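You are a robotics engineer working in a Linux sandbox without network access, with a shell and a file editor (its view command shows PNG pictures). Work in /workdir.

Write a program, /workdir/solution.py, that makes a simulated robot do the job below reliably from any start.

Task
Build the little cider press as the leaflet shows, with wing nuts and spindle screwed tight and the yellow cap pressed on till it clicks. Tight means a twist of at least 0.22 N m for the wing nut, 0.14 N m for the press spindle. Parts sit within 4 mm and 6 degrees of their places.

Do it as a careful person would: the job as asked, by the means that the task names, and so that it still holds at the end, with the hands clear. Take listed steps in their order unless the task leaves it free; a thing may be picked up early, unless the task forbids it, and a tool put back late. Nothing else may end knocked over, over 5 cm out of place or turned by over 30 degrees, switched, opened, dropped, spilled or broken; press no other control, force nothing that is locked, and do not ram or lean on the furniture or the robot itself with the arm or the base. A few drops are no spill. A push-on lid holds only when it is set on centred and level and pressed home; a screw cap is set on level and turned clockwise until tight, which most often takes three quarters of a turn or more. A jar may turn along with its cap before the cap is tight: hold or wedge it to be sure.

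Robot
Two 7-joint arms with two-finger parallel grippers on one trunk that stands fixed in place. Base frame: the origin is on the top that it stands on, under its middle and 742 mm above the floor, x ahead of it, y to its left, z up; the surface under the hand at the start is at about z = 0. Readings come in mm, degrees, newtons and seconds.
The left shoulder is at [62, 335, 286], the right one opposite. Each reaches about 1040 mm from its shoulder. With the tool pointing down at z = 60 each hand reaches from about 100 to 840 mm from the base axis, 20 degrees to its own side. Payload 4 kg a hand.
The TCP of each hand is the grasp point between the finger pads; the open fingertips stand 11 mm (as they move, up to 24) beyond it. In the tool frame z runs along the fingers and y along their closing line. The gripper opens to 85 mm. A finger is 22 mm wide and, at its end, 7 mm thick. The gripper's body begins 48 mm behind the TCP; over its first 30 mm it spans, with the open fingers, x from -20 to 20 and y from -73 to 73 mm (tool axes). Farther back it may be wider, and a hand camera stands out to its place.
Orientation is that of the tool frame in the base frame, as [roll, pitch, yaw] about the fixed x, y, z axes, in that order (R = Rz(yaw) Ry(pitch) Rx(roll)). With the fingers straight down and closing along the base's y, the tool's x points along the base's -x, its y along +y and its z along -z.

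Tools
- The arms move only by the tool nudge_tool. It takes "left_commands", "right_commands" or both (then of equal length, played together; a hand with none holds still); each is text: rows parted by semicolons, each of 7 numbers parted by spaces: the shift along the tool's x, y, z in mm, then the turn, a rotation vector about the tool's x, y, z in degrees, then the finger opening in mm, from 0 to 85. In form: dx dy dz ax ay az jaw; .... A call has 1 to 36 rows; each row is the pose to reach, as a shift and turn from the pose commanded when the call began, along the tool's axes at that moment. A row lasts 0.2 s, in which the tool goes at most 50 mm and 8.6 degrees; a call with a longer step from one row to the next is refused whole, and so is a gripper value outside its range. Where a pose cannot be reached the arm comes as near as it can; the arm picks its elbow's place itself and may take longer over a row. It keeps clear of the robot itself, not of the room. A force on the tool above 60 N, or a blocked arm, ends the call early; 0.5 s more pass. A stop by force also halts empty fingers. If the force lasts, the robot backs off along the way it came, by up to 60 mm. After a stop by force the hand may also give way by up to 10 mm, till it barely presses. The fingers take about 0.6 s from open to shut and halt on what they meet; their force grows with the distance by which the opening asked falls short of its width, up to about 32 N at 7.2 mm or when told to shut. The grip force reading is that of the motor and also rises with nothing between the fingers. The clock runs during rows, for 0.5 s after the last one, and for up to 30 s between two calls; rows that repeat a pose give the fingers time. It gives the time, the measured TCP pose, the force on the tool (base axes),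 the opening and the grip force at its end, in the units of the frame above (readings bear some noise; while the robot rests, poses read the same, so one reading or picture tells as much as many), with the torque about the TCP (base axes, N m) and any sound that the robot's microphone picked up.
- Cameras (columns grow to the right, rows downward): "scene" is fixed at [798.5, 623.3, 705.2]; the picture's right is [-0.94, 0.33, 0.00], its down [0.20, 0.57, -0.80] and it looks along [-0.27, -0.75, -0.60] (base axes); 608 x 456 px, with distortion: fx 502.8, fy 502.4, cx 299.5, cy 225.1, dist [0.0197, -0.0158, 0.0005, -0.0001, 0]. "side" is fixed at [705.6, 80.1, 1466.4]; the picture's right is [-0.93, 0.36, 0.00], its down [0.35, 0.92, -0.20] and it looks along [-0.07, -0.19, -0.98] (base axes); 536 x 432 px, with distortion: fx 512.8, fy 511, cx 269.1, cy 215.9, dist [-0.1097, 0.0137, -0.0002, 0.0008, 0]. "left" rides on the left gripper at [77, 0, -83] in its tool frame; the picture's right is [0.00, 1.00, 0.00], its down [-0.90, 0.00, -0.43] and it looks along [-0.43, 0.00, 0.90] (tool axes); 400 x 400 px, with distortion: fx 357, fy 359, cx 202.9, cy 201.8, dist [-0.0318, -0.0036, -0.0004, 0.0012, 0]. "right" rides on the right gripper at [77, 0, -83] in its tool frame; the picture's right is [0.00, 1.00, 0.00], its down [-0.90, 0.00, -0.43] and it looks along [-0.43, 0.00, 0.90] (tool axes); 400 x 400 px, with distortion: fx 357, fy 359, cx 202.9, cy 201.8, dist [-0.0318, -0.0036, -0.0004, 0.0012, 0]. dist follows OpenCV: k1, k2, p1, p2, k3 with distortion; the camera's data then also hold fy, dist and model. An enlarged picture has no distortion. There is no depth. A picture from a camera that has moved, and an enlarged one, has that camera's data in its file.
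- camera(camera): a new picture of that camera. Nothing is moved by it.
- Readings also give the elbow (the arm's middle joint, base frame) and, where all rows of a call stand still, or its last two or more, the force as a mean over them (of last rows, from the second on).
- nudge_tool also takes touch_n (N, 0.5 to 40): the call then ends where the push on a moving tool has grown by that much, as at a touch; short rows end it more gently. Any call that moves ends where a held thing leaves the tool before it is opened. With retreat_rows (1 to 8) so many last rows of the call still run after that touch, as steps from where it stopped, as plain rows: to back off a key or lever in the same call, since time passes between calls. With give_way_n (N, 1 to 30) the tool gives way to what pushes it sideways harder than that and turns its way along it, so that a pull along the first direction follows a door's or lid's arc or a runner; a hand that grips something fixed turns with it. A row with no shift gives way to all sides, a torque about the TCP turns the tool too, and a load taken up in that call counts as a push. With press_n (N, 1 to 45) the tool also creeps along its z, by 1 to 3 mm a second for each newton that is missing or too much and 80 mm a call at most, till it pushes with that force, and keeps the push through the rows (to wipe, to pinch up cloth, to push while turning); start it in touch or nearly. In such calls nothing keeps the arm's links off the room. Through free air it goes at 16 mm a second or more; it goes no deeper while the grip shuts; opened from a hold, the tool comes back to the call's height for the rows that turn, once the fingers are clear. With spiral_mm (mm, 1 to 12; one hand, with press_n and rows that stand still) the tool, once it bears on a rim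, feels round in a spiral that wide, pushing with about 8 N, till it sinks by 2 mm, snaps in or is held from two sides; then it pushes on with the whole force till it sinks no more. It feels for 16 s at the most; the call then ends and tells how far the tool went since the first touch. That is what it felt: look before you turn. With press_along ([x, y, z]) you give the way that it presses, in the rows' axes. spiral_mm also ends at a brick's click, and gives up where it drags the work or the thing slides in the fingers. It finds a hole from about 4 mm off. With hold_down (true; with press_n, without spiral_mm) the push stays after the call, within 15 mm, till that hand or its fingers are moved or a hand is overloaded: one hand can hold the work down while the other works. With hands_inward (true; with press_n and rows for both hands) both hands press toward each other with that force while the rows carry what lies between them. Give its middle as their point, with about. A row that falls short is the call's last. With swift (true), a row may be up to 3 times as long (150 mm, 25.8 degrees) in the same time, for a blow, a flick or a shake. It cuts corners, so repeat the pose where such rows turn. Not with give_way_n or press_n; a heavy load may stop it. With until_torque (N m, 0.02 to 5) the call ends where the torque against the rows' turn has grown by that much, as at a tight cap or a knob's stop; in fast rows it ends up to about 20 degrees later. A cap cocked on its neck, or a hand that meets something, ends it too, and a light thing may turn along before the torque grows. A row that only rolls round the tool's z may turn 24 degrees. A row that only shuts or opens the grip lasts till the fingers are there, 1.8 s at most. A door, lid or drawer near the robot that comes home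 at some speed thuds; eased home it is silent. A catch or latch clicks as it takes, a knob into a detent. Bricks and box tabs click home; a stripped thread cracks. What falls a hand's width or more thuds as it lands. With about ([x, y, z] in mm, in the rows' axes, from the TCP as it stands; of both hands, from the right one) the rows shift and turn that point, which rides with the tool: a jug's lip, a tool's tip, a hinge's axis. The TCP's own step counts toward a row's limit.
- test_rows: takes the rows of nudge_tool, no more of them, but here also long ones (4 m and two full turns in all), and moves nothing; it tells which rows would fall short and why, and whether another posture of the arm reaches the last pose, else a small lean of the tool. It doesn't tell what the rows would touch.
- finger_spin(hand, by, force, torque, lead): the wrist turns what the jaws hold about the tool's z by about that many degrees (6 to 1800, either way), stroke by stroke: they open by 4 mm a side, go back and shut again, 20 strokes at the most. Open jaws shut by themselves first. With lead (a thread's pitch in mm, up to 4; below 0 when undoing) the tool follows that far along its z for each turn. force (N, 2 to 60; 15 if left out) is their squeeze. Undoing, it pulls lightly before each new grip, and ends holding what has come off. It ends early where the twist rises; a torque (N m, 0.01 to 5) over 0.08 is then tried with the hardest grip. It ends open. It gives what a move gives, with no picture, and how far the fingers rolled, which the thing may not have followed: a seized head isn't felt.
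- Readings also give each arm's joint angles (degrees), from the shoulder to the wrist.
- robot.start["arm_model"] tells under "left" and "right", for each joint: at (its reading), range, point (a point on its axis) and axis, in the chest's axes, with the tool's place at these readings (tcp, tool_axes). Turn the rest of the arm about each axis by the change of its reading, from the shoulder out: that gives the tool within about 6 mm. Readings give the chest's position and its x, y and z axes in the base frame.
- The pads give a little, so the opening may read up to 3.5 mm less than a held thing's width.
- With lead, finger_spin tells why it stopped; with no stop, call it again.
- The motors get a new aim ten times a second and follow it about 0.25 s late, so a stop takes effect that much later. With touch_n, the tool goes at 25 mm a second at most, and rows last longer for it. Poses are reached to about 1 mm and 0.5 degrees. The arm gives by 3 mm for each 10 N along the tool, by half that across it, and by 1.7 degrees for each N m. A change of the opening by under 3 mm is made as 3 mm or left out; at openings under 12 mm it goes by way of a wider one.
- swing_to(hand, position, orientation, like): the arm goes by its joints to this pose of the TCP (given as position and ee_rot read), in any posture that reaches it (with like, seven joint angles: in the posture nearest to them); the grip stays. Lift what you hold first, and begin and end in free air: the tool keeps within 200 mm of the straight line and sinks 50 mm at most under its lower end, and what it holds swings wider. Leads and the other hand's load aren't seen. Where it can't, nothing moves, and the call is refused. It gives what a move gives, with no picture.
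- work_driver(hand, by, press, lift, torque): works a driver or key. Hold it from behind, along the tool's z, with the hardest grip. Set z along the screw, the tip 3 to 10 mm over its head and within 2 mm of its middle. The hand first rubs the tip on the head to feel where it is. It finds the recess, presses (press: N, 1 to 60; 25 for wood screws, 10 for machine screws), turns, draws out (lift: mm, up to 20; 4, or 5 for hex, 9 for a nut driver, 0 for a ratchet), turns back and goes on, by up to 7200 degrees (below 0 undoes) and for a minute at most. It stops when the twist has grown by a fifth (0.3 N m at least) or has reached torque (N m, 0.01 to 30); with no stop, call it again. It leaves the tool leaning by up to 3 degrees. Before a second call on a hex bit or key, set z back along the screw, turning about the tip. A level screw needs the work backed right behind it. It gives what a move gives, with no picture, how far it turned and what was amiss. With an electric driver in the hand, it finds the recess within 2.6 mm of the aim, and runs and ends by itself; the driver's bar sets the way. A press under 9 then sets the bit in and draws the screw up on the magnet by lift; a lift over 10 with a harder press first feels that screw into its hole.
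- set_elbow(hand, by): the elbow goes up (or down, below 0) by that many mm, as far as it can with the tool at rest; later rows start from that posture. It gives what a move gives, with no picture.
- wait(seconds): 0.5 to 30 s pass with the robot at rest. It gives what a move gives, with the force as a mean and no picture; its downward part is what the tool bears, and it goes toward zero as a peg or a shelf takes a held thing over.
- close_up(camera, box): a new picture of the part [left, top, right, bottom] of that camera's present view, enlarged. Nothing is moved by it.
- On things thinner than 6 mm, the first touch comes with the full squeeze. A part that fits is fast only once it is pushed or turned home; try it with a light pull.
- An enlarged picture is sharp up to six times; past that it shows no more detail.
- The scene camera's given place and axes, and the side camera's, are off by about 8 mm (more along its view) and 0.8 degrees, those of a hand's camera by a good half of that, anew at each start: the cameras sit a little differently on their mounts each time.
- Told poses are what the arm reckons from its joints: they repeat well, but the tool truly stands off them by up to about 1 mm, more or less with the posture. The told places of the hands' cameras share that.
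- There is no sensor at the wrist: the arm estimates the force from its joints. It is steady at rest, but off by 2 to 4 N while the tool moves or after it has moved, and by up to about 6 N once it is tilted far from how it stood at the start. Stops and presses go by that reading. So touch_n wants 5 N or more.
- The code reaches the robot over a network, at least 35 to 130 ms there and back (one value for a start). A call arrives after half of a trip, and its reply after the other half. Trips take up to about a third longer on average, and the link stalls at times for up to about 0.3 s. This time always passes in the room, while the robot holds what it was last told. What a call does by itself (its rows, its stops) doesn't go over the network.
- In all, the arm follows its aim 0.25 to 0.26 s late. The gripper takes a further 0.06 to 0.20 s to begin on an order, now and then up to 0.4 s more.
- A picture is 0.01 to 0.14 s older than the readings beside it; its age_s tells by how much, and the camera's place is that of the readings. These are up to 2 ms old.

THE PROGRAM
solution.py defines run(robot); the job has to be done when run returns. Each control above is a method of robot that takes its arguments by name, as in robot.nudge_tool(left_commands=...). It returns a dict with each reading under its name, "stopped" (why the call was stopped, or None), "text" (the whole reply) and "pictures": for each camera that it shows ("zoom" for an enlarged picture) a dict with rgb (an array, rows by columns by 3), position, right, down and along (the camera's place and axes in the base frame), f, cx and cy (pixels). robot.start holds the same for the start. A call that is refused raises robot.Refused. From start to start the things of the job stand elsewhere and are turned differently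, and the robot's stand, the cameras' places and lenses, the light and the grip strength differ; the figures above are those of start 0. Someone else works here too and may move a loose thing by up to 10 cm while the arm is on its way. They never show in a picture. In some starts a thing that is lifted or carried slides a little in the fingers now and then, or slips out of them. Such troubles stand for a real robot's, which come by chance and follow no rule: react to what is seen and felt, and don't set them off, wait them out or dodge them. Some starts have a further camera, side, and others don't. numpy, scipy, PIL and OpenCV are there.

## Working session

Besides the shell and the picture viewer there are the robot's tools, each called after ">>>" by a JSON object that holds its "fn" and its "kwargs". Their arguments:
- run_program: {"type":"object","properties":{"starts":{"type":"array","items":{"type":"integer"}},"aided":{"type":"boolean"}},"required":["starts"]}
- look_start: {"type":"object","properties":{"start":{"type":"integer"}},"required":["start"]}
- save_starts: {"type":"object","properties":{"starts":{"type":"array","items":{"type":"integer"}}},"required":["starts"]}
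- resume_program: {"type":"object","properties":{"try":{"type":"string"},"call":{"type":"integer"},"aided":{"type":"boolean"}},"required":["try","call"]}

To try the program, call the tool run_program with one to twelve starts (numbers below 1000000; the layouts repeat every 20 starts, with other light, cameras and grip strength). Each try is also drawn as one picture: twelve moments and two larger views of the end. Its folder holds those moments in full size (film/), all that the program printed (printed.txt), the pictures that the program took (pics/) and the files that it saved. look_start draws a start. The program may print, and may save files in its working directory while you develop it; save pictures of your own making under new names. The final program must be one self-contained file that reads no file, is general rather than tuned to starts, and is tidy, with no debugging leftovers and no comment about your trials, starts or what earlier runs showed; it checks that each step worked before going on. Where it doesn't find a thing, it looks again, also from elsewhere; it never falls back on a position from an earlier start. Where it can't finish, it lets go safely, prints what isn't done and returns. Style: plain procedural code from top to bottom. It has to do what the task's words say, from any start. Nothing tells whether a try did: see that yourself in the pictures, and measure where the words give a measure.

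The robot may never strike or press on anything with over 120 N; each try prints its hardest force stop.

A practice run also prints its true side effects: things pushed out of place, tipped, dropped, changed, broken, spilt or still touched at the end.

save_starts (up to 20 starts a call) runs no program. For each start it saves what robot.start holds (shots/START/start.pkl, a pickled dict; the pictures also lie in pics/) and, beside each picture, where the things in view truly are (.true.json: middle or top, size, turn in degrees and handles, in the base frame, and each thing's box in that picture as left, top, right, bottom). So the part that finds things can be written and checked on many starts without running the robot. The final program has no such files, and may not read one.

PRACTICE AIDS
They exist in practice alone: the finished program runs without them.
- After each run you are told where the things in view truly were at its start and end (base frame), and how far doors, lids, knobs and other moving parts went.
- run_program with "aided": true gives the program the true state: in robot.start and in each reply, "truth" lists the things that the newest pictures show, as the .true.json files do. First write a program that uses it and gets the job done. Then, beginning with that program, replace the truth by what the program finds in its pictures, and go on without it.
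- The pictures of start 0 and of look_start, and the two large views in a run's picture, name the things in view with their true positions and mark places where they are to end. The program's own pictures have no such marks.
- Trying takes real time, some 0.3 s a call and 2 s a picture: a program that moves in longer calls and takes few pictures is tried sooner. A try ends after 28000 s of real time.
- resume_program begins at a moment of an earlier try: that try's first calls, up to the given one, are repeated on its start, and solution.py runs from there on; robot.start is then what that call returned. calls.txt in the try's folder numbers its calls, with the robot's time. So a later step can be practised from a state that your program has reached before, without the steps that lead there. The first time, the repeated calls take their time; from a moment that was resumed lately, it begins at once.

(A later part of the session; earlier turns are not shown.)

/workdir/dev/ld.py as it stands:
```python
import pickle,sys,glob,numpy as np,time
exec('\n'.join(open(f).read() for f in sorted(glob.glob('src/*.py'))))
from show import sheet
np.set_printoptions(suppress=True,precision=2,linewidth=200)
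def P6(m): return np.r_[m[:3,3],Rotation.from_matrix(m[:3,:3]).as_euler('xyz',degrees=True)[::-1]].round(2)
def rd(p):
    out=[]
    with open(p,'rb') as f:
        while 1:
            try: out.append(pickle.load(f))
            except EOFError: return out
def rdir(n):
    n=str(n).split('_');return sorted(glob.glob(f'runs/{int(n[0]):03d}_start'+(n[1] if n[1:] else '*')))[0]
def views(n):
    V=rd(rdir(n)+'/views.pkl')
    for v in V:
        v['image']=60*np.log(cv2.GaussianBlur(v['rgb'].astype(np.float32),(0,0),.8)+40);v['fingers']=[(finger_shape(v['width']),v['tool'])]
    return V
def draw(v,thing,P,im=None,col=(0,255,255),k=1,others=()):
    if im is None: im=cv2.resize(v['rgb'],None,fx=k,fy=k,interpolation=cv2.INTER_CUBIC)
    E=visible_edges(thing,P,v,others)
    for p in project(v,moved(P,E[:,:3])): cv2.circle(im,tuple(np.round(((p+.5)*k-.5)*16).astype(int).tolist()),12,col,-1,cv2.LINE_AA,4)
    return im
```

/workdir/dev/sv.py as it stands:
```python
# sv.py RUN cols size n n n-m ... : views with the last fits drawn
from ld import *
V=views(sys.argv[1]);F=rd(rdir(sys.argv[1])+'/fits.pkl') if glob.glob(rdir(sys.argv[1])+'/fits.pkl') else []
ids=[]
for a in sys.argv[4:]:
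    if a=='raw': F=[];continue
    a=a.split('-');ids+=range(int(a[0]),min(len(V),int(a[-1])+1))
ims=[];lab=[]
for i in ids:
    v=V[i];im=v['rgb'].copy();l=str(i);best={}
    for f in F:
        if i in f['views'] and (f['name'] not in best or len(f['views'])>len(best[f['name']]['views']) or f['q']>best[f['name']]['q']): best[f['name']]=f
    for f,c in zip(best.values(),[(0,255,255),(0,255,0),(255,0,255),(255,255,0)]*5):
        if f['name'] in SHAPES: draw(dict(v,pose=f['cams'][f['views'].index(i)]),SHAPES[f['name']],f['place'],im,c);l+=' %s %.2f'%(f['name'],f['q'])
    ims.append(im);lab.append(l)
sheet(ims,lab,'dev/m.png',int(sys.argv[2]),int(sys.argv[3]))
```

View /workdir/runs/020_start1/film.png

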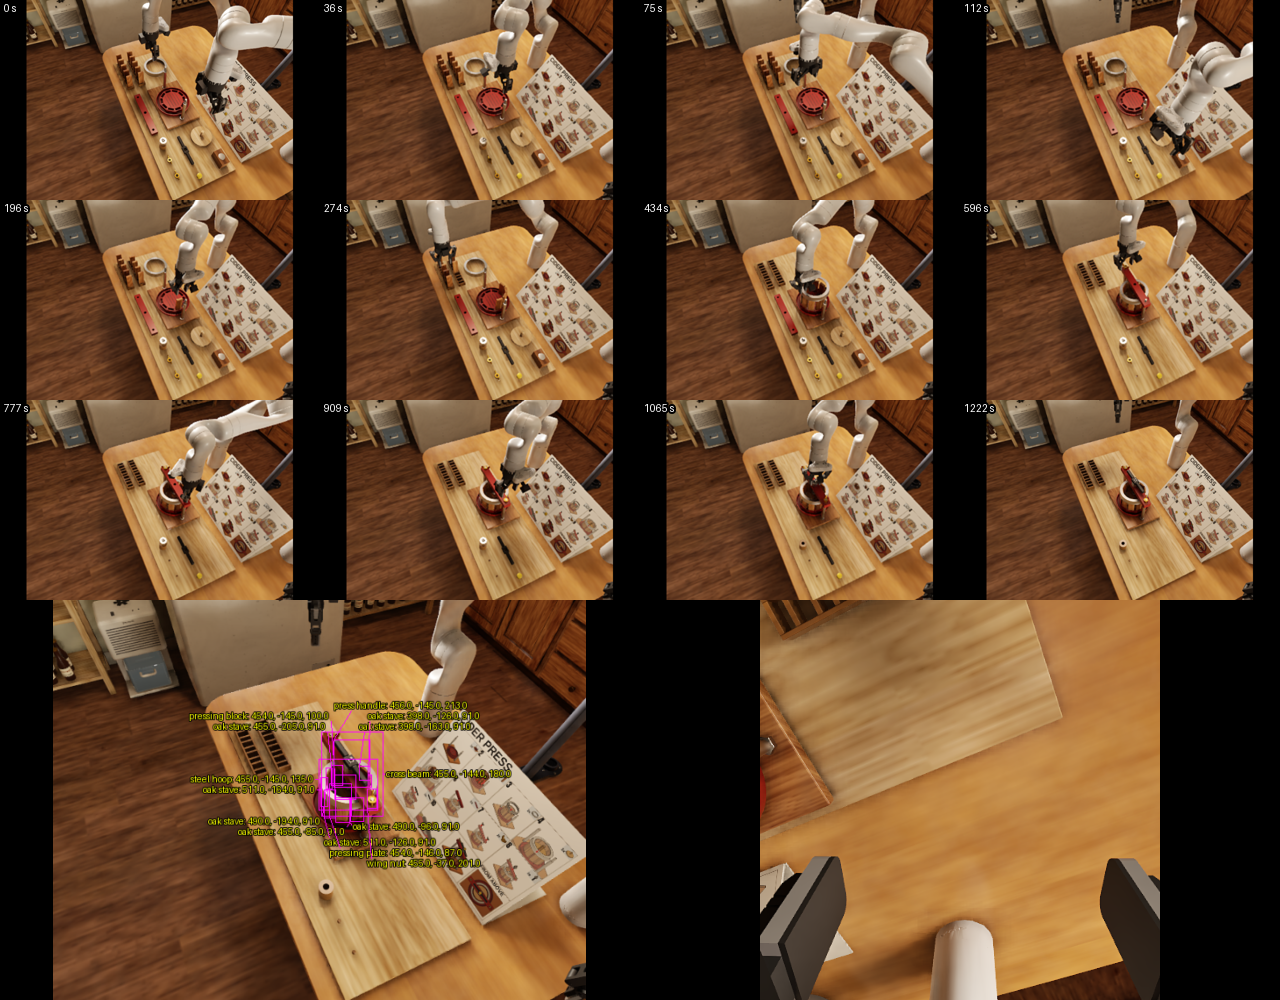

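```bash
cd /workdir; python3 dev/sv.py 20_1 4 380 83 92 93 94 67 68 76 77; sed -n '/===== cap/,$p' runs/020_start7/log.txt | cut -c1-200; tail -30 runs/020_start7/calls.txt | cut -c1-200 | head -12
```

```text
 641 1044.8 ===== cap real 2213
 641 1044.8 plan cap left [515.67 245.88  39.14  30.     0.   180.  ]
 646 1056.1 inspect left cap [514.48 245.07  12.     0.     0.     0.  ] d [-1.19 -0.8   0.    0.    0.    0.  ] v[85] q0.78 0.78 0.25
 653 1066.0 measure_hold left cap w 21.6 d [-1.01 -0.31  2.48 -0.03 -2.14  0.  ] free [-1.01 -0.31  2.48 -0.03 -2.14  0.  ] v[86] q0.50 0.81 0.89 0.90 0.68 0.61 0.81
 656 1069.6   send <genexpr> left 4 {'touch_n': 7} [ 453.9 -144.9  249.3   -0.2    2.3  179.5] e [ 0.21  0.44 -7.09 -0.11  0.07  0.11] F [0.2 1.2 2.9] T [-0.27 -0.07  0.08] w 21.6 stopped in row 4 (le
 656 1069.6 insert left at [ 0.69 -0.1   4.08 -0.13 -0.12 -0.21]
 658 1071.7 ===== press
 661 1075.1   send <genexpr> left 6 {'touch_n': 6} [ 455.3 -145.1  263.3   -0.1    0.   180. ] e [ -0.19   0.11 -17.48   0.     0.    -0.01] F [0.  1.6 0.9] T [-0.14  0.01  0.1 ] w 0.0 stopped in row 
 662 1076.5   send press_on left 4 {} [ 455.4 -145.2  263.3   -0.1    0.   179.9] e [-0.    0.1  -2.   -0.1   0.   -0.01] F [-0.04  1.59  3.34] T [-0.11  0.02  0.09] w 0.0   
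 663 1077.8   send press_on left 4 {} [ 455.6 -145.4  263.2   -0.1   -0.1  179.9] e [ 0.2   0.3  -3.9  -0.1   0.1  -0.01] F [-0.31  1.89  5.87] T [-0.12  0.03  0.1 ] w 0.0   [52.6, 46.0, 6.9, 44.9, -4
 664 1079.2   send press_on left 4 {} [ 455.6 -145.5  263.1   -0.1   -0.1  179.8] e [ 0.2   0.4  -5.8  -0.2   0.1  -0.01] F [-0.94  2.49  8.63] T [-0.1   0.03  0.09] w 0.0   [52.6, 46.0, 6.8, 45.1, -4
 665 1080.5   send press_on left 4 {} [ 455.4 -145.4  263.1   -0.1   -0.3  179.6] e [-0.    0.3  -7.8  -0.4   0.3  -0.01] F [-0.17  1.96 11.28] T [-0.07  0.06  0.08] w 0.0   [52.6, 45.7, 6.8, 45.6, -4
 666 1081.9   send press_on left 4 {} [ 455.4 -145.5  263.    -0.1   -0.4  179.6] e [-0.    0.4  -9.7  -0.4   0.4  -0.01] F [-0.59  2.28 13.64] T [-0.02  0.08  0.07] w 0.0   [52.6, 45.6, 6.8, 45.8, -4
 667 1083.2   send press_on left 4 {} [ 455.4 -145.5  263.    -0.1   -0.4  179.5] e [ -0.     0.4  -11.7   -0.5    0.4   -0.01] F [-0.97  2.67 16.42] T [0.   0.1  0.07] w 0.0   [52.6, 45.5, 6.8, 46.0,
 668 1084.6   send press_on left 4 {} [ 455.5 -145.3  262.9   -0.2   -0.4  179.4] e [  0.1   0.2 -13.6  -0.6   0.4   0.1] F [-1.6   2.44 18.97] T [-0.02  0.17  0.05] w 0.0   [52.6, 45.4, 6.8, 46.2, -4
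 669 1086.0   send press_on left 4 {} [ 455.4 -145.4  262.9   -0.1   -0.5  179.4] e [ -0.    0.3 -15.6  -0.6   0.5  -0. ] F [-1.18  3.21 20.44] T [0.   0.15 0.06] w 0.0   [52.6, 45.4, 6.8, 46.2, -4.9,
 670 1087.3   send press_on left 4 {} [ 455.2 -145.2  261.9   -0.2   -0.4  179.5] e [ -0.2    0.1  -16.6   -0.5    0.4    0.09] F [-2.26  3.59 22.76] T [0.2  0.09 0.09] w 0.0  {'heard': 'snap'} [52.6,
 671 1088.7   send press_on left 4 {} [ 455.2 -145.2  261.9   -0.2   -0.5  179.4] e [ -0.2   0.1 -18.6  -0.6   0.5   0.1] F [-4.07  4.8  26.03] T [0.22 0.11 0.09] w 0.0   [52.6, 45.4, 6.8, 46.5, -4.9,
 672 1090.0   send press_on left 4 {} [ 455.2 -145.2  261.9   -0.2   -0.5  179.4] e [ -0.2   0.1 -20.6  -0.6   0.5   0.1] F [-4.45  5.3  28.5 ] T [0.23 0.13 0.08] w 0.0   [52.6, 45.3, 6.8, 46.6, -4.9,
 673 1091.4   send press_on left 4 {} [ 455.2 -145.2  261.8   -0.2   -0.6  179.3] e [ -0.2   0.1 -22.5  -0.7   0.6   0.1] F [-4.84  5.79 30.8 ] T [0.25 0.13 0.08] w 0.0   [52.6, 45.2, 6.8, 46.8, -4.9,
 674 1092.8   send press_on left 4 {} [ 455.2 -145.2  261.8   -0.2   -0.6  179.3] e [ -0.2   0.1 -24.5  -0.7   0.6   0.1] F [-5.14  6.18 32.42] T [0.27 0.15 0.08] w 0.0   [52.6, 45.2, 6.8, 46.8, -4.9,
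 675 1094.1   send press_on left 4 {} [ 455.2 -145.2  261.8   -0.2   -0.6  179.2] e [ -0.2   0.1 -26.5  -0.8   0.6   0.1] F [-5.7   6.86 34.95] T [0.27 0.16 0.07] w 0.0   [52.6, 45.1, 6.7, 47.0, -4.9,
 676 1095.5   send press_on left 4 {} [ 455.2 -145.2  261.8   -0.2   -0.7  179.1] e [ -0.2   0.1 -28.5  -0.9   0.7   0.1] F [-6.29  7.61 37.5 ] T [0.3  0.19 0.08] w 0.0   [52.6, 45.1, 6.7, 47.1, -4.9,
 677 1096.8   send press_on left 4 {} [ 455.2 -145.3  261.8   -0.2   -0.7  179.1] e [ -0.2   0.2 -30.5  -0.9   0.7   0.1] F [-6.9   8.36 40.07] T [0.33 0.2  0.08] w 0.0   [52.6, 45.0, 6.7, 47.3, -4.9,
 678 1098.2   send press_on left 4 {} [ 455.3 -145.3  261.7   -0.2   -0.8  179. ] e [ -0.1   0.2 -32.4  -1.    0.8   0.1] F [-7.49  9.06 42.64] T [0.34 0.22 0.08] w 0.0   [52.6, 44.9, 6.7, 47.4, -4.9,
 679 1099.6   send press_on left 4 {} [ 455.3 -145.3  261.7   -0.2   -0.8  178.9] e [ -0.1   0.2 -34.4  -1.1   0.8   0.1] F [-8.56  8.84 45.16] T [0.35 0.25 0.09] w 0.0   [52.6, 44.8, 6.7, 47.6, -4.9,
 680 1100.9   send press_on left 4 {} [ 455.3 -145.3  261.7   -0.2   -0.9  178.9] e [ -0.1   0.2 -36.4  -1.1   0.9   0.1] F [-8.56 10.31 47.82] T [0.36 0.25 0.08] w 0.0   [52.6, 44.8, 6.7, 47.7, -4.9,
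 681 1102.3 ## Stopped: the cap did not click.
 683 1108.3 ## Not done: cap.
 683 1108.3 end real 2385
654 1067.3 s nudge_tool
655 1068.0 s nudge_tool
656 1069.6 s nudge_tool
657 1070.8 s nudge_tool
658 1071.7 s nudge_tool
659 1073.0 s nudge_tool
660 1073.8 s nudge_tool
661 1075.1 s nudge_tool
662 1076.5 s nudge_tool
663 1077.8 s nudge_tool
664 1079.2 s nudge_tool
665 1080.5 s nudge_tool
```

View /workdir/dev/m.png

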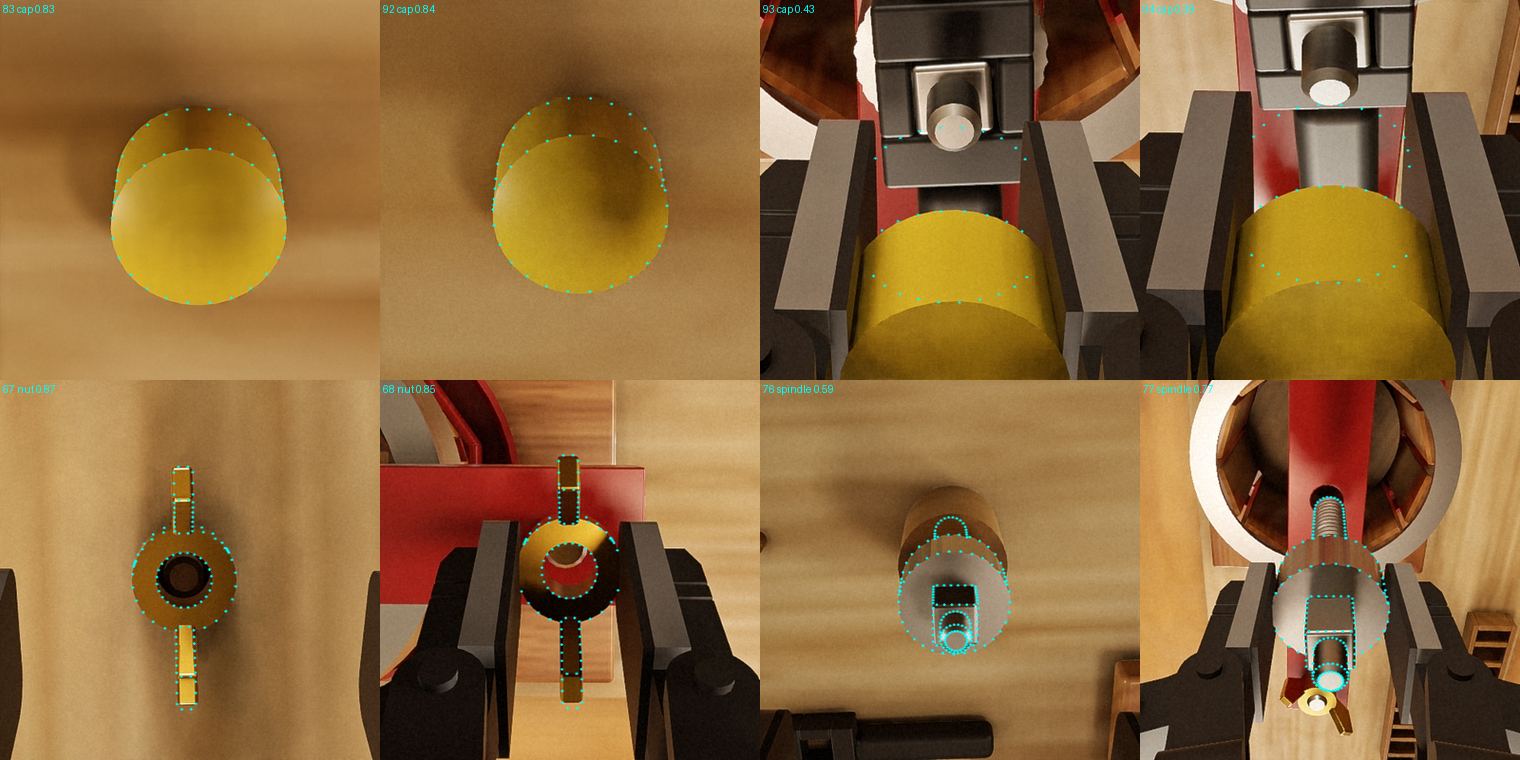

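```bash
cd /workdir; for s in 1 2 3 4 6 7; do echo "--- $s"; grep -E "heard|left the tool|##" runs/020_start$s/log.txt | grep -v '## Trying again: the .* hand was' | cut -c1-330 | sed 's/stopped in row/row/; s/the commanded pose is now the measured one//' | awk '!a[substr($0,13,45)]++'; done; echo; grep -h measure_hold runs/020_start*/log.txt | awk '{ok=0; s=$0; sub(/.* d \[/,"",s); sub(/\].*/,"",s); n=split(s,a," "); for(i=1;i<=n;i++) if(a[i]>2.6||a[i]<-2.6) ok=1; if(ok) print}' | cut -c1-220
```

```text
--- 1
 656 1126.1   send follow left 18 {} [ 493.8  109.9  226.1  -31.5   -0.2 -179.8] e [-254.47  -37.69   39.68    0.3    -0.15  -58.61] F [-0.5  1.8 -1. ] T [-0.27 -0.05 -0.01] w 0.0 row 8 (left hand): the held thing left the tool;  {'heard': 'thud'} 
 719 1216.4 ## Stopped: the cap did not click.
 721 1222.3 ## Not done: cap.
--- 2
 203  328.7   send follow right 3 {} [ 577.5 -432.   184.4  -89.8   -0.1  180. ] e [-0.38 -0.14 -0.78  0.    0.1  -0.11] F [ 0.4 -0.6  1.8] T [ 0.22  0.08 -0.11] w 0.0 row 3 (right hand): the held thing left the tool;   
 260  419.5 ## Trying again: the stave is not where it was seen.
 803 1395.4   send follow left 21 {} [ 428.8   57.1  287.4  -73.3    0.3 -179.9] e [-127.51   33.15    0.87    0.05   -0.2   -40.18] F [ 2.6 -0.2 -0.1] T [0.   0.4  0.23] w 0.0 row 16 (left hand): the held thing left the tool;  {'heard': 'thud'} 
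 840 1447.6 ## Trying again: the cap is not where it was seen.
 900 1560.0 ## Stopped: the cap could not be set in.
 902 1565.9 ## Not done: cap.
--- 3
 313  482.0   send follow left 3 {} [ 563.1  265.6  127.8    0.1   -0.2 -179.9] e [ 0.57 -0.24 -0.45  0.1   0.2  -0.1 ] F [-0.6 -0.2 -1.3] T [-0.1  -0.14 -0.08] w 0.0 row 3 (left hand): the held thing left the tool;   
 368  575.1   send follow left 18 {} [572.8 267.5 279.9  45.   -8.1 180. ] e [251.68 -40.01 -62.09  -0.12   0.     0.11] F [ 0.6  0.4 -0.2] T [-0.12  0.06 -0.1 ] w 0.0 row 8 (left hand): the held thing left the tool;  {'heard': 'thud'} 
 440  704.4 ## Trying again: the left hand did not get to [355.  -6. 240.].
 441  708.6 ## Stopped: the left hand did not get to [732. 159.  89.].
 447  722.0 ## Not done: wing nuts, spindle, handle, cap.
--- 4
 258  407.3 ## Trying again: the stave is out of reach.
 308  485.0 ## Trying again: the left hand did not get to [  37. -278.  186.].
 413  666.5 ## Trying again: the beam was not gripped.
 423  685.4 ## Trying again: the beam is not where it was seen.
 470  762.9 ## Stopped: the beam could not be set in.
 473  771.7 ## Not done: beam, wing nuts, spindle, handle, cap.
--- 6
 136  238.0   send follow right 19 {} [ 391.4  -42.4  338.3   82.3    0.3 -179.8] e [-143.25  -86.56 -154.75    0.31   -0.13   34.5 ] F [-0.6 -0.4  0.5] T [ 0.15 -0.05 -0.03] w 0.0 row 10 (right hand): the held thing left the tool;  {'heard': 'thud'} 
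 243  394.4 ## Trying again: the stave is not where it was seen.
 293  466.9 ## Trying again: the right hand did not get to [485.  44. 184.].
 369  594.5 ## Stopped: the stave could not be set in.
 371  599.6 ## Not done: staves, hoop, plate, block, beam, wing nuts, spindle, handle, cap.
--- 7
 670 1087.3   send press_on left 4 {} [ 455.2 -145.2  261.9   -0.2   -0.4  179.5] e [ -0.2    0.1  -16.6   -0.5    0.4    0.09] F [-2.26  3.59 22.76] T [0.2  0.09 0.09] w 0.0  {'heard': 'snap'} [52.6, 45.4, 6.8, 46.3, -4.9, 87.8, -47.6]
 681 1102.3 ## Stopped: the cap did not click.
 683 1108.3 ## Not done: cap.

 121  215.4 measure_hold right stave w 29.9 d [ 1.35  0.22 -5.62  0.09 -0.37 -0.  ] free [ 1.35  0.22 -5.62  0.09 -0.37 -0.  ] v[29] q0.60 0.71 1.01 1.01 1.02 1.01 0.86
 137  236.8 measure_hold right stave w 29.9 d [ 3.57  0.32 -4.78  0.43 -1.24  0.31] free [ 3.57  0.32 -4.78  0.43 -1.24  0.31] v[32] q0.73 0.86 0.88 0.85 0.85 0.86 0.86
 155  261.9 measure_hold right stave w 29.9 d [ 1.66  0.27 -3.05 -0.18 -0.47  0.07] free [ 1.66  0.27 -3.05 -0.18 -0.47  0.07] v[35] q0.70 0.95 0.94 0.94 0.74 0.89 0.75
 172  287.1 measure_hold right stave w 29.9 d [ 3.15  0.36 -3.78 -0.03 -1.47 -0.46] free [ 3.15  0.36 -3.78 -0.03 -1.47 -0.46] v[38] q0.63 0.85 0.87 0.88 0.86 0.82 0.65
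 325  520.0 measure_hold right beam w 34.1 d [ 0.68  0.59 -3.52  0.14  0.71 -0.03] free [ 0.68  0.59 -3.52  0.14  0.71 -0.03] v[65] q0.78 0.84 0.96 0.95 0.94 0.95 0.95
 694 1183.0 measure_hold right cap w 21.1 d [ 14.23  -0.04   0.43  -0.06 -19.98   0.01] free [ 14.23  -0.04   0.43  -0.06 -19.98   0.01] v[93] q-0.06 0.02 0.43 0.41 0.36 0.37 0.37
 153  258.0 measure_hold right stave w 30.0 d [ 2.97  0.61 -3.14 -0.   -0.39  0.07] free [ 2.97  0.61 -3.14 -0.   -0.39  0.07] v[35] q0.72 0.93 0.93 0.87 0.91 0.93 0.69
 169  278.7 measure_hold right stave w 30.0 d [ 3.06  0.22 -5.15  0.23 -1.23 -0.45] free [ 3.06  0.22 -5.15  0.23 -1.23 -0.45] v[38] q0.53 0.89 0.91 0.91 0.91 0.75 0.83
 188  308.1 measure_hold right stave w 30.0 d [ 2.29  0.29 -6.54  0.31 -0.88 -0.14] free [ 2.29  0.29 -6.54  0.31 -0.88 -0.14] v[41] q0.30 0.79 0.82 0.82 0.81 0.75 0.74
 324  520.2 measure_hold right stave w 30.0 d [ 2.86  0.04 -2.08 -0.47 -1.34 -0.24] free [ 2.86  0.04 -2.08 -0.47 -1.34 -0.24] v[71] q0.71 0.83 0.84 0.84 0.78 0.61 0.63
 341  544.6 measure_hold right hoop w 15.1 d [ 0.85  0.5  -4.64  0.79  0.15 -0.  ] free [ 0.85  0.5  -4.64  0.79  0.15 -0.  ] v[74] q0.61 0.88 0.91 0.91 0.90 0.88 0.90
 539  911.0 measure_hold left nut w 19.9 d [-0.97 -0.31  1.83 -0.   -0.17  4.41] free [-0.97 -0.31  1.83 -0.   -0.17  4.41] v[91] q0.35 0.77 0.68 0.75 0.66 0.74 0.62
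 280  427.9 measure_hold right stave w 30.0 d [ 2.13 -0.2  -7.71 -0.1  -0.61 -0.16] free [ 2.13 -0.2  -7.71 -0.1  -0.61 -0.16] v[61] q0.28 0.46 0.82 0.90 0.82 0.90 0.82
 173  286.9 measure_hold left stave w 30.0 d [ 3.23 -0.63 -3.45 -0.5  -1.69 -0.57] free [ 3.23 -0.63 -3.45 -0.5  -1.69 -0.57] v[38] q0.75 0.91 0.93 0.90 0.89 0.71 0.90
 192  313.7 measure_hold right stave w 30.0 d [ 2.38 -0.16 -3.15 -0.11 -0.5   0.15] free [ 2.38 -0.16 -3.15 -0.11 -0.5   0.15] v[41] q0.71 0.88 0.88 0.88 0.88 0.88 0.63
 296  470.5 measure_hold left stave w 30.0 d [-1.81 -0.45  3.21  0.29 -0.45 -0.08] free [-1.81 -0.45  3.21  0.29 -0.45 -0.08] v[66] q0.71 0.87 0.75 0.74 0.73 0.66 0.86
 301  474.9 measure_hold left stave w 30.0 d [ 4.13  0.46 -5.93 -0.29  1.    0.38] free [ 4.13  0.46 -5.93 -0.29  1.    0.38] v[67] q0.62 0.82 0.88 0.88 0.68 0.92 0.88
 175  301.0 measure_hold left stave w 30.0 d [ 2.59 -0.23 -3.09 -0.06 -0.92 -0.12] free [ 2.59 -0.23 -3.09 -0.06 -0.92 -0.12] v[41] q0.82 1.00 1.00 1.00 0.80 0.78 0.79
 193  324.8 measure_hold left stave w 30.0 d [ 2.57  0.01 -3.05 -0.44 -0.64  0.24] free [ 2.57  0.01 -3.05 -0.44 -0.64  0.24] v[44] q0.85 0.99 0.99 0.98 0.80 0.99 0.93
 121  205.1 measure_hold right stave w 29.9 d [ 1.6  -0.06 -3.25  0.01 -0.79 -0.  ] free [ 1.6  -0.06 -3.25  0.01 -0.79 -0.  ] v[29] q0.78 1.00 1.01 1.01 1.00 0.89 1.01
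 138  226.5 measure_hold right stave w 29.9 d [ 2.75 -0.19 -3.35 -0.53 -1.   -0.18] free [ 2.75 -0.19 -3.35 -0.53 -1.   -0.18] v[32] q0.68 0.93 0.94 0.93 0.93 0.93 0.70
 156  250.6 measure_hold right stave w 29.9 d [ 3.23 -0.14 -7.06 -0.26 -0.93 -0.08] free [ 3.23 -0.14 -7.06 -0.26 -0.93 -0.08] v[35] q0.41 0.66 1.03 1.02 1.00 1.02 0.82
 174  275.4 measure_hold right stave w 29.9 d [ 2.98 -0.12 -3.26 -0.18 -1.2  -0.31] free [ 2.98 -0.12 -3.26 -0.18 -1.2  -0.31] v[38] q0.73 0.92 0.93 0.92 0.92 0.64 0.91
 448  704.0 measure_hold left nut w 20.0 d [-3.77 -0.07  3.22 -0.25  5.09  1.12] free [-3.77 -0.07  3.22 -0.25  5.09  1.12] v[74] q0.58 0.75 0.73 0.75 0.65 0.62 0.68
```

```bash
cd /workdir; ls runs/020_start2/film; python3 - <<'E'
import glob,cv2,numpy as np
ims=[]
for s in (2,3,4,6):
    im=cv2.imread(f'runs/020_start{s}/film.png');ims.append(im[600:1000,0:640])
cv2.imwrite('dev/m.png',np.vstack([np.hstack(ims[:2]),np.hstack(ims[2:])]))
E
sed -n '/===== hoop/,$p' runs/020_start4/log.txt | cut -c1-230 | head -60
```

```text
00_0s.png
01_48s.png
02_84s.png
03_171s.png
04_241s.png
05_378s.png
06_533s.png
07_779s.png
08_915s.png
09_1130s.png
10_1320s.png
11_1566s.png
 354  557.4 ===== hoop real 924
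 354  557.4 spot hoop [([208, -116], 0)] q [1.01, 0.38, 0.29, 0.27, 0.23]
 354  557.4 plan hoop left [207.7  -51.48  47.37   0.     0.   180.  ]
 357  563.9 inspect left hoop [ 208.88 -116.42   12.      0.      0.      0.  ] d [1.18 0.06 0.   0.   0.   0.  ] v[80] q0.91 0.91 0.06
 364  574.2 measure_hold left hoop w 13.7 d [ 0.29 -0.1  -0.01  0.16  0.05  0.  ] free [ 0.42 -0.03 -0.31  0.36  0.07 -0.01] v[81] q1.07 1.08 1.08 1.08 1.08 1.08 1.08
 366  576.7 insert left at [-0.2  -0.13 10.27 -0.16 -0.05  0.37]
 371  583.2 locate left hoop [-0.17  0.61  0.19 -0.23 -0.01  0.  ] v[82] q1.18 1.18 1.18
 371  583.2 ===== plate real 969
 371  583.2 spot plate [([562, 266], 180), ([535, 481], 180)] q [0.66, 0.43, 0.41, 0.39, 0.33, 0.31, 0.29, 0.26]
 371  583.2 plan plate left [562.02 265.97  72.35  -0.     0.   180.  ]
 374  590.5 inspect left plate [561.6  265.54  12.    -0.     0.     0.  ] d [-0.42 -0.43  0.    0.    0.   -0.  ] v[83] q0.77 0.77 0.02
 381  601.2 measure_hold left plate w 15.2 d [ 0.25 -0.24  0.03 -0.17 -0.13 -0.  ] free [-1.   -0.23  1.66 -0.15  0.98  0.  ] v[84] q0.72 0.81 0.81 0.80 0.78 0.59 0.59
 383  607.7   send <genexpr> left 22 {'touch_n': 7} [431.9  71.2 118.2 -74.9   0.  179.9] e [-0.35 -0.4  -2.93 -0.1  -0.02 -0.03] F [-0.1  0.1  1.3] T [0.01 0.09 0.01] w 15.2 stopped in row 22 (left hand): touch; the commanded pos
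 383  607.7 insert left at [-0.35  0.4  -0.07 -0.03 -0.13 -0.03]
 388  614.4 locate left plate [ 0.36  0.49  2.08 -0.01  0.09  0.  ] v[85] q0.91 0.91 0.91
 388  614.4 ===== block real 1024
 388  614.4 spot block [([647, 372], 45)] q [0.91, 0.35, 0.31, 0.3, 0.3, 0.29, 0.26, 0.24]
 388  614.4 plan block left [645.55 370.31  69.91  44.83  -8.   180.  ]
 391  626.8 inspect left block [646.86 371.67  12.    45.13   0.     0.  ] d [-0.56  0.04  0.    0.    0.    0.3 ] v[86] q0.81 0.81 0.06
 398  638.0 measure_hold left block w 39.9 d [ 1.62 -0.31 -0.89 -0.02 -1.19  0.04] free [ 1.62 -0.31 -0.89 -0.02 -1.19  0.04] v[87] q0.77 0.90 0.93 0.93 0.91 0.72 0.93
 401  643.2 insert left at [ 0.62 -0.09 -0.7   0.02 -0.39  0.03]
 406  651.1 locate left block [ 0.82 -0.08 -2.12 -0.51  0.25 -0.6 ] v[88] q0.90 0.91 0.91
 406  651.1 ===== beam real 1096
 406  651.1 spot beam [([544, -42], 45)] q [0.95, 0.53, 0.43, 0.34, 0.3, 0.3, 0.22, 0.21]
 406  651.1 plan beam left [544.4  -42.37  38.25  44.91   0.   180.  ]
 409  661.5 inspect left beam [544.73 -41.73  12.    45.1    0.     0.  ] d [0.69 0.22 0.   0.   0.   0.19] v[89] q1.14 1.14 0.52
 411  664.3   send <genexpr> left 6 {'touch_n': 8} [ 544.4  -41.7   50.1   45.     0.1 -179.7] e [ -0.21  -0.25 -11.85   0.3   -0.1    0.1 ] F [-1.6  1.3  2.5] T [-0.13 -0.11 -0.02] w 60.4 stopped in row 6 (left hand): touch; the 
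 413  666.5 ## Trying again: the beam was not gripped.
 413  666.5 plan beam left [ 544.73  -41.73   38.25 -134.9     0.   -180.  ]
 417  675.6 inspect left beam None d None v[90] q0.30 0.09 0.06
 423  685.4 spot beam [([542, 12], 46)] q [0.92, 0.56, 0.44, 0.32]
 423  685.4 ## Trying again: the beam is not where it was seen.
 423  685.4 plan beam left [542.38  11.75  38.25  46.02   0.   180.  ]
 426  691.2 inspect left beam [542.27  11.84  12.    45.86   0.     0.  ] d [-0.02  0.14  0.    0.    0.   -0.16] v[93] q1.12 1.12 0.51
 427  692.2   send follow left 1 {} [543.5  10.8  67.3  46.   -0.2 179.9] e [ 0.11  1.61 -4.05 -0.1   0.2  -0.14] F [ 0.1 -1.9  2.1] T [ 0.22 -0.07  0.08] w 60.4   [36.0, 49.7, 4.9, 75.4, -4.3, 54.9, -76.3]
 428  693.5   send <genexpr> left 7 {'touch_n': 8} [ 543.9   11.2   64.5   45.9   -0.2 -179.7] e [  0.68   1.61 -26.25   0.3    0.2   -0.04] F [1.7 0.  1.6] T [-0.08  0.23  0.  ] w 60.4 stopped in row 3 (left hand): touch; the com
 430  695.7 ## Trying again: the beam was not gripped.
 430  695.7 plan beam left [ 542.27   11.84   38.25 -134.14    0.    180.  ]
 434  704.8 inspect left beam [541.51  11.27  12.    45.91   0.     0.  ] d [-0.94  0.15  0.    0.    0.    0.05] v[94] q1.01 1.01 0.52
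 436  707.1   send <genexpr> left 6 {'touch_n': 8} [ 542.8   11.2   63.9 -134.4   -0.1  179.1] e [ -0.85  -0.97 -25.65  -0.9    0.1    0.31] F [ 1.7 -1.4  1.5] T [ 0.23  0.19 -0.06] w 60.4 stopped in row 3 (left hand): touch; the 
 438  709.3 ## Trying again: the beam was not gripped.
 438  709.3 plan beam left [541.51  11.27  38.25  45.91   0.   180.  ]
 442  718.2 inspect left beam [542.25  12.07  12.    45.88   0.     0.  ] d [ 1.09  0.03  0.    0.    0.   -0.03] v[95] q1.11 1.11 0.51
 443  719.2   send follow left 1 {} [ 544.4   10.4   67.2   45.8    0.2 -179.1] e [ 0.3   2.71 -3.95  0.9  -0.2   0.08] F [ 5.  -4.5  5.8] T [0.53 0.56 0.15] w 60.8   [36.4, 50.5, 6.1, 73.7, -5.7, 56.9, -75.1]
 444  720.5   send <genexpr> left 7 {'touch_n': 8} [ 544.8   10.5   63.7   45.7    0.2 -179. ] e [  0.65   2.93 -25.45   1.    -0.2    0.18] F [-1.2  2.2  2.3] T [-0.17 -0.13 -0.14] w 60.4 stopped in row 4 (left hand): touch; the 
 446  722.8 ## Trying again: the beam was not gripped.
 446  722.8 plan beam left [ 542.25   12.07   38.25 -134.12    0.   -180.  ]
 450  731.7 inspect left beam [541.52  11.44  12.    45.92   0.     0.  ] d [-0.96  0.08  0.    0.    0.    0.04] v[96] q1.01 1.01 0.52
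 451  732.7   send follow left 1 {} [ 545.    11.1   67.3 -134.1   -0.3  179.2] e [-2.18 -2.73 -4.05 -0.8   0.3   0.02] F [ 6.7 -3.6  6.4] T [ 0.6   0.88 -0.03] w 60.8   [19.2, 54.2, -28.3, 72.8, 26.1, 60.2, 83.4]
 452  734.0   send <genexpr> left 7 {'touch_n': 8} [ 544.7   10.4   63.5 -134.2   -0.4  178.9] e [ -1.47  -3.   -25.25  -1.1    0.4    0.12] F [-1.7 -0.2  2. ] T [-0.02 -0.03  0.1 ] w 60.4 stopped in row 3 (left hand): touch; the 
 454  736.2 ## Trying again: the beam was not gripped.
 454  736.2 plan beam left [541.52  11.44  38.25  45.92   0.   180.  ]
 458  745.1 inspect left beam [542.16  11.83  12.    45.92   0.     0.  ] d [ 0.72 -0.18  0.    0.    0.   -0.  ] v[97] q1.12 1.12 0.51
 460  747.3   send <genexpr> left 6 {'touch_n': 8} [ 543.5   11.4   64.5   45.9    0.2 -179.5] e [  0.63   1.26 -26.25   0.5   -0.2    0.02] F [ 1.6 -0.8  1.9] T [0.   0.24 0.14] w 60.4 stopped in row 3 (left hand): touch; the com
 462  749.5 ## Trying again: the beam was not gripped.
 462  749.5 plan beam left [ 542.16   11.83   38.25 -134.08    0.   -180.  ]
 466  758.5 inspect left beam [541.67  11.3   12.    45.89   0.     0.  ] d [-0.72 -0.02  0.    0.    0.   -0.03] v[98] q1.00 1.00 0.51
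 468  760.7   send <genexpr> left 6 {'touch_n': 8} [ 543.3   10.5   64.2 -134.1   -0.2  179.6] e [ -0.56  -1.73 -25.95  -0.4    0.2   -0.01] F [ 1.2 -0.6  1.8] T [0.11 0.09 0.03] w 60.4 stopped in row 3 (left hand): touch; the com
 470  762.9 ## Trying again: the beam was not gripped.
 470  762.9 ## Stopped: the beam could not be set in.
```

View /workdir/dev/m.png

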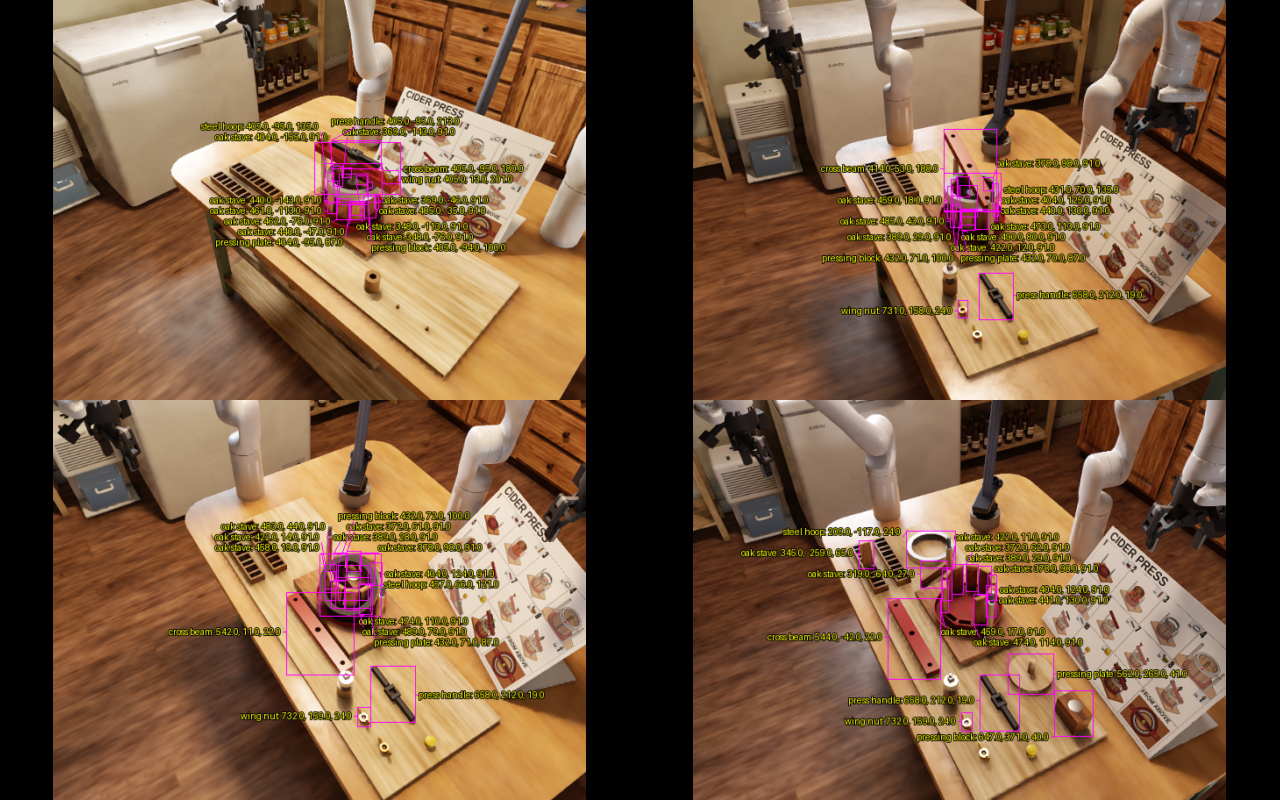

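```bash
cd /workdir; sed -n '/===== plate/,$p' runs/020_start3/log.txt | cut -c1-270 | sed 's/stopped in row/row/'; echo; sed -n '/^ 2[89][0-9]/p;/^ 30[0-9]/p' runs/020_start6/log.txt | cut -c1-270
```

```text
 304  463.9 ===== plate real 771
 304  463.9 spot plate [([563, 266], 180)] q [0.66, 0.4, 0.31, 0.27, 0.26, 0.21, 0.21, 0.21]
 304  463.9 plan plate left [562.65 266.32  72.35  -0.     0.   180.  ]
 309  476.4 inspect left plate [562.53 265.36  12.    -0.     0.     0.  ] d [-0.12 -0.97  0.    0.    0.   -0.  ] v[66] q0.76 0.76 0.07
 313  482.0   send follow left 3 {} [ 563.1  265.6  127.8    0.1   -0.2 -179.9] e [ 0.57 -0.24 -0.45  0.1   0.2  -0.1 ] F [-0.6 -0.2 -1.3] T [-0.1  -0.14 -0.08] w 0.0 row 3 (left hand): the held thing left the tool; the commanded pose is now the measured one 
 313  482.0 ## Trying again: the left hand was stopped: row 3 (left hand): the held thing left the tool; the commanded pose is now the measured one.
 341  520.4 spot plate [([561, 266], 180)] q [0.67, 0.42, 0.38, 0.3, 0.25, 0.25, 0.22, 0.21]
 341  520.4 plan plate left [561.33 266.48  72.35  -0.     0.   180.  ]
 346  532.0 inspect left plate [560.92 265.85  12.    -0.     0.     0.  ] d [-0.41 -0.62  0.    0.    0.   -0.  ] v[75] q0.75 0.75 0.07
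 353  542.8 measure_hold left plate w 15.2 d [ 0.27 -0.06  0.02 -0.05  0.06  0.  ] free [-1.22  0.    1.87  0.08  1.51  0.  ] v[76] q0.73 0.84 0.84 0.83 0.84 0.81 0.84
 355  549.1   send <genexpr> left 22 {'touch_n': 7} [432.   70.6 118.  -74.8  -0.2 179.9] e [ 0.55  0.26 -3.02  0.1   0.05 -0.08] F [-1.1  1.7  3.1] T [-0.02 -0.06 -0.1 ] w 15.2   [-3.3, 52.2, -67.5, 99.5, 52.7, 66.3, -5.5]
 355  549.1 insert left at [ 0.44 -0.04  0.02  0.05 -0.14  0.17]
 356  550.7   send set_jaw left 2 {} [431.9  70.4 118.  -74.8  -0.2 179.9] e [ 0.72  0.41 -3.02  0.1   0.05 -0.08] F [-0.4   0.39 -2.08] T [-0.06 -0.09 -0.01] w 25.7   [-3.3, 52.2, -67.5, 99.5, 52.7, 66.3, -5.5]
 360  556.0 locate left plate [0.84 0.42 2.28 0.1  0.23 0.  ] v[77] q0.91 0.91 0.91
 360  556.0 ===== block real 889
 360  556.0 spot block [([648, 372], 45)] q [0.93, 0.38, 0.37, 0.37, 0.36, 0.31, 0.28, 0.27]
 360  556.0 plan block left [646.2  370.41  69.91  45.13  -8.   180.  ]
 363  567.3 inspect left block [647.56 371.71  12.    45.01   0.     0.  ] d [-0.56 -0.04  0.    0.    0.   -0.11] v[78] q0.79 0.79 0.23
 368  575.1   send follow left 18 {} [572.8 267.5 279.9  45.   -8.1 180. ] e [251.68 -40.01 -62.09  -0.12   0.     0.11] F [ 0.6  0.4 -0.2] T [-0.12  0.06 -0.1 ] w 0.0 row 8 (left hand): the held thing left the tool; the commanded pose is now the measured one
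 368  575.1 ## Trying again: the left hand was stopped: row 8 (left hand): the held thing left the tool; the commanded pose is now the measured one.
 396  614.2 spot block [([589, 297], 46)] q [0.87, 0.39, 0.38, 0.37, 0.35, 0.32, 0.27, 0.24]
 396  614.2 plan block left [587.51 294.86  69.91  46.24  -8.   180.  ]
 401  629.9 inspect left block [588.75 296.41  12.    46.25   0.     0.  ] d [-0.46  0.17  0.    0.    0.    0.01] v[87] q0.79 0.79 0.08
 408  640.1 measure_hold left block w 39.9 d [ 0.73 -0.16 -0.04  0.1   0.05  0.08] free [ 1.86 -0.17 -0.56  0.19 -0.95  0.1 ] v[88] q0.83 0.91 0.93 0.93 0.93 0.93 0.93
 410  644.8   send <genexpr> left 12 {'touch_n': 7} [ 431.2   69.3  129.6   44.9   -8.  -179.9] e [ 0.25 -0.08 -2.84  0.04  0.    0.03] F [ 0.1  0.6 -1.1] T [-0.17 -0.14 -0.01] w 39.9 row 12 (left hand): touch; the commanded pose now lies on the row's lin  
 410  644.8 insert left at [-0.05  0.08 -0.15 -0.01  0.15 -0.09]
 415  652.4 locate left block [ 0.33  0.01 -2.37 -0.74  0.1  -0.24] v[89] q0.90 0.93 0.91
 415  652.4 ===== beam real 1034
 415  652.4 spot beam [([546, -42], 45)] q [0.99, 0.55, 0.52, 0.34, 0.32, 0.31, 0.29, 0.24]
 415  652.4 plan beam left [546.38 -41.52  38.25  45.     0.   180.  ]
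 418  663.8 inspect left beam [545.08 -41.95  12.    44.97   0.     0.  ] d [-1.23  0.61  0.    0.    0.   -0.03] v[90] q1.15 1.15 0.49
 425  672.9 measure_hold left beam w 34.0 d [-0.07 -0.11 -0.01 -0.    0.07 -0.01] free [ 7.03 -0.16 -1.22 -0.05  0.03  0.09] v[91] q0.48 0.56 0.56 0.58 0.59 0.55 0.57
 427  677.2   send <genexpr> left 10 {'touch_n': 7} [ 432.7   72.2  195.4   45.4    0.5 -179.8] e [ 1.11 -0.24 -2.19  0.1  -0.55 -0.24] F [ 0.2  1.1 -4.2] T [ 0.05 -0.02  0.09] w 34.0 row 10 (left hand): touch; the commanded pose now lies on the row's lin  
 427  677.2 insert left at [ 0.87  0.29 -0.81  0.1   0.67  0.43]
 432  685.1 locate left beam [-0.03 -0.14 -2.64 -0.27  0.07 -0.24] v[92] q0.42 0.41 0.41
 432  685.1 ===== nut real 1090
 432  685.1 spot nut [([733, 160], 57), ([786, 213], 62)] q [0.38, 0.35, 0.24, 0.17, 0.14, 0.13, 0.06, 0.05]
 432  685.1 plan nut left [733.09 159.83  38.73  57.12   0.   180.  ]
 435  694.4 inspect left nut [732.25 159.16  12.    45.86   0.     0.  ] d [ -1.02   0.33   0.     0.     0.   -11.26] v[93] q0.49 0.76 0.08
 440  704.4   send follow left 17 {} [360.1  -5.3 253.3  15.2  -0.8 179.2] e [  4.7    0.79 -13.6   -1.1    0.8   -0.23] F [ 7.7  6.5 24.7] T [-0.11 -0.03 -0.03] w 20.1   [12.5, 32.0, -57.4, 89.1, 28.5, 73.4, -89.1]
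 440  704.4 ## Trying again: the left hand did not get to [355.  -6. 240.].
 441  708.6   send follow left 17 {} [ 725.6  159.3   70.7   45.7   -0.1 -178.5] e [-4.31 -4.91 18.03  1.2   0.1   0.1 ] F [ 0.1 -1.6 -3.1] T [ 0.24 -0.13  0.03] w 20.1   [5.7, 71.1, -38.1, 34.8, 36.8, 82.4, -72.4]
 441  708.6 ## Stopped: the left hand did not get to [732. 159.  89.].
 443  713.5   send <genexpr> left 13 {'touch_n': 8} [ 732.4  159.5   40.1   45.8    0.  -179.9] e [ 0.58 -0.3  -5.4  -0.2   0.   -0.  ] F [-0.3  0.3  5. ] T [0.1  0.14 0.05] w 20.1   [4.9, 73.0, -37.9, 36.3, 36.9, 77.9, -72.5]
 444  715.1   send set_jaw left 2 {} [ 732.3  159.6   40.    45.8    0.  -179.8] e [ 0.58 -0.44 -5.29 -0.1   0.   -0.  ] F [ 1.22 -0.46 -1.31] T [0.06 0.08 0.04] w 43.6   [4.9, 73.0, -37.8, 36.3, 36.9, 77.9, -72.5]
 447  722.0 ## Not done: wing nuts, spindle, handle, cap.
 447  722.0 end real 1137

 285  453.7 spot stave [([345, -257], 135)] q [0.51, 0.3, 0.29, 0.28, 0.27, 0.27, 0.26, 0.24, 0.2, 0.2, 0.19, 0.18, 0.18, 0.18]
 285  453.7 ## Trying again: the stave is not where it was seen.
 285  453.7 plan stave right [ 345.44 -257.23  128.62   44.64    0.    180.  ]
 288  458.0 inspect right stave [ 346.19 -258.29   12.    134.98    0.      0.  ] d [-1.28  0.2   0.    0.    0.    0.34] v[64] q0.67 0.70 0.44
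 293  466.9   send follow right 19 {} [ 444.9  -46.2  339.6   -5.7    0.  -179.8] e [   4.15   98.39 -155.92    0.16    0.16  -21.2 ] F [ 0.3 -0.4 -1. ] T [ 0.11  0.13 -0.06] w 30.0   [175.3, -45.9, 90.6, 73.2, 47.1, 101.0, -78.5]
 293  466.9 ## Trying again: the right hand did not get to [485.  44. 184.].
 295  473.5   send <genexpr> right 12 {'touch_n': 8} [ 347.  -258.2  128.7   45.1    0.   180. ] e [ 0.27  0.51 -4.   -0.    0.2  -0.1 ] F [-0.1  0.8  1.5] T [-0.08  0.18  0.08] w 30.0 stopped in row 12 (right hand): touch; the commanded pose now lies on the row's li  
 297  475.9 plan stave right [ 346.19 -258.29  128.62   44.98    0.    180.  ]
 300  478.3 inspect right stave [ 346.75 -257.92   12.    135.18    0.      0.  ] d [-0.14 -0.65  0.    0.    0.    0.2 ] v[65] q0.68 0.68 0.47
 305  486.7   send follow right 19 {} [ 443.5  -46.4  338.8   -5.4    0.  -179.9] e [   4.36   99.19 -155.3     0.1    -0.02  -21.6 ] F [ 0.  -0.4 -0.8] T [ 0.15  0.13 -0.02] w 30.0   [175.4, -43.5, 94.6, 73.4, 43.9, 98.7, -76.0]
 305  486.7 ## Trying again: the right hand did not get to [485.  44. 184.].
 307  493.2   send <genexpr> right 12 {'touch_n': 8} [ 347.2 -258.2  128.5   45.    -0.1  180. ] e [ 0.42  0.51 -4.   -0.    0.1   0.1 ] F [0.5 0.2 1.6] T [0.07 0.2  0.1 ] w 30.0 stopped in row 12 (right hand): touch; the commanded pose now lies on the row's li  
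 309  495.7 plan stave right [ 346.75 -257.92  128.62   45.18    0.    180.  ]
```

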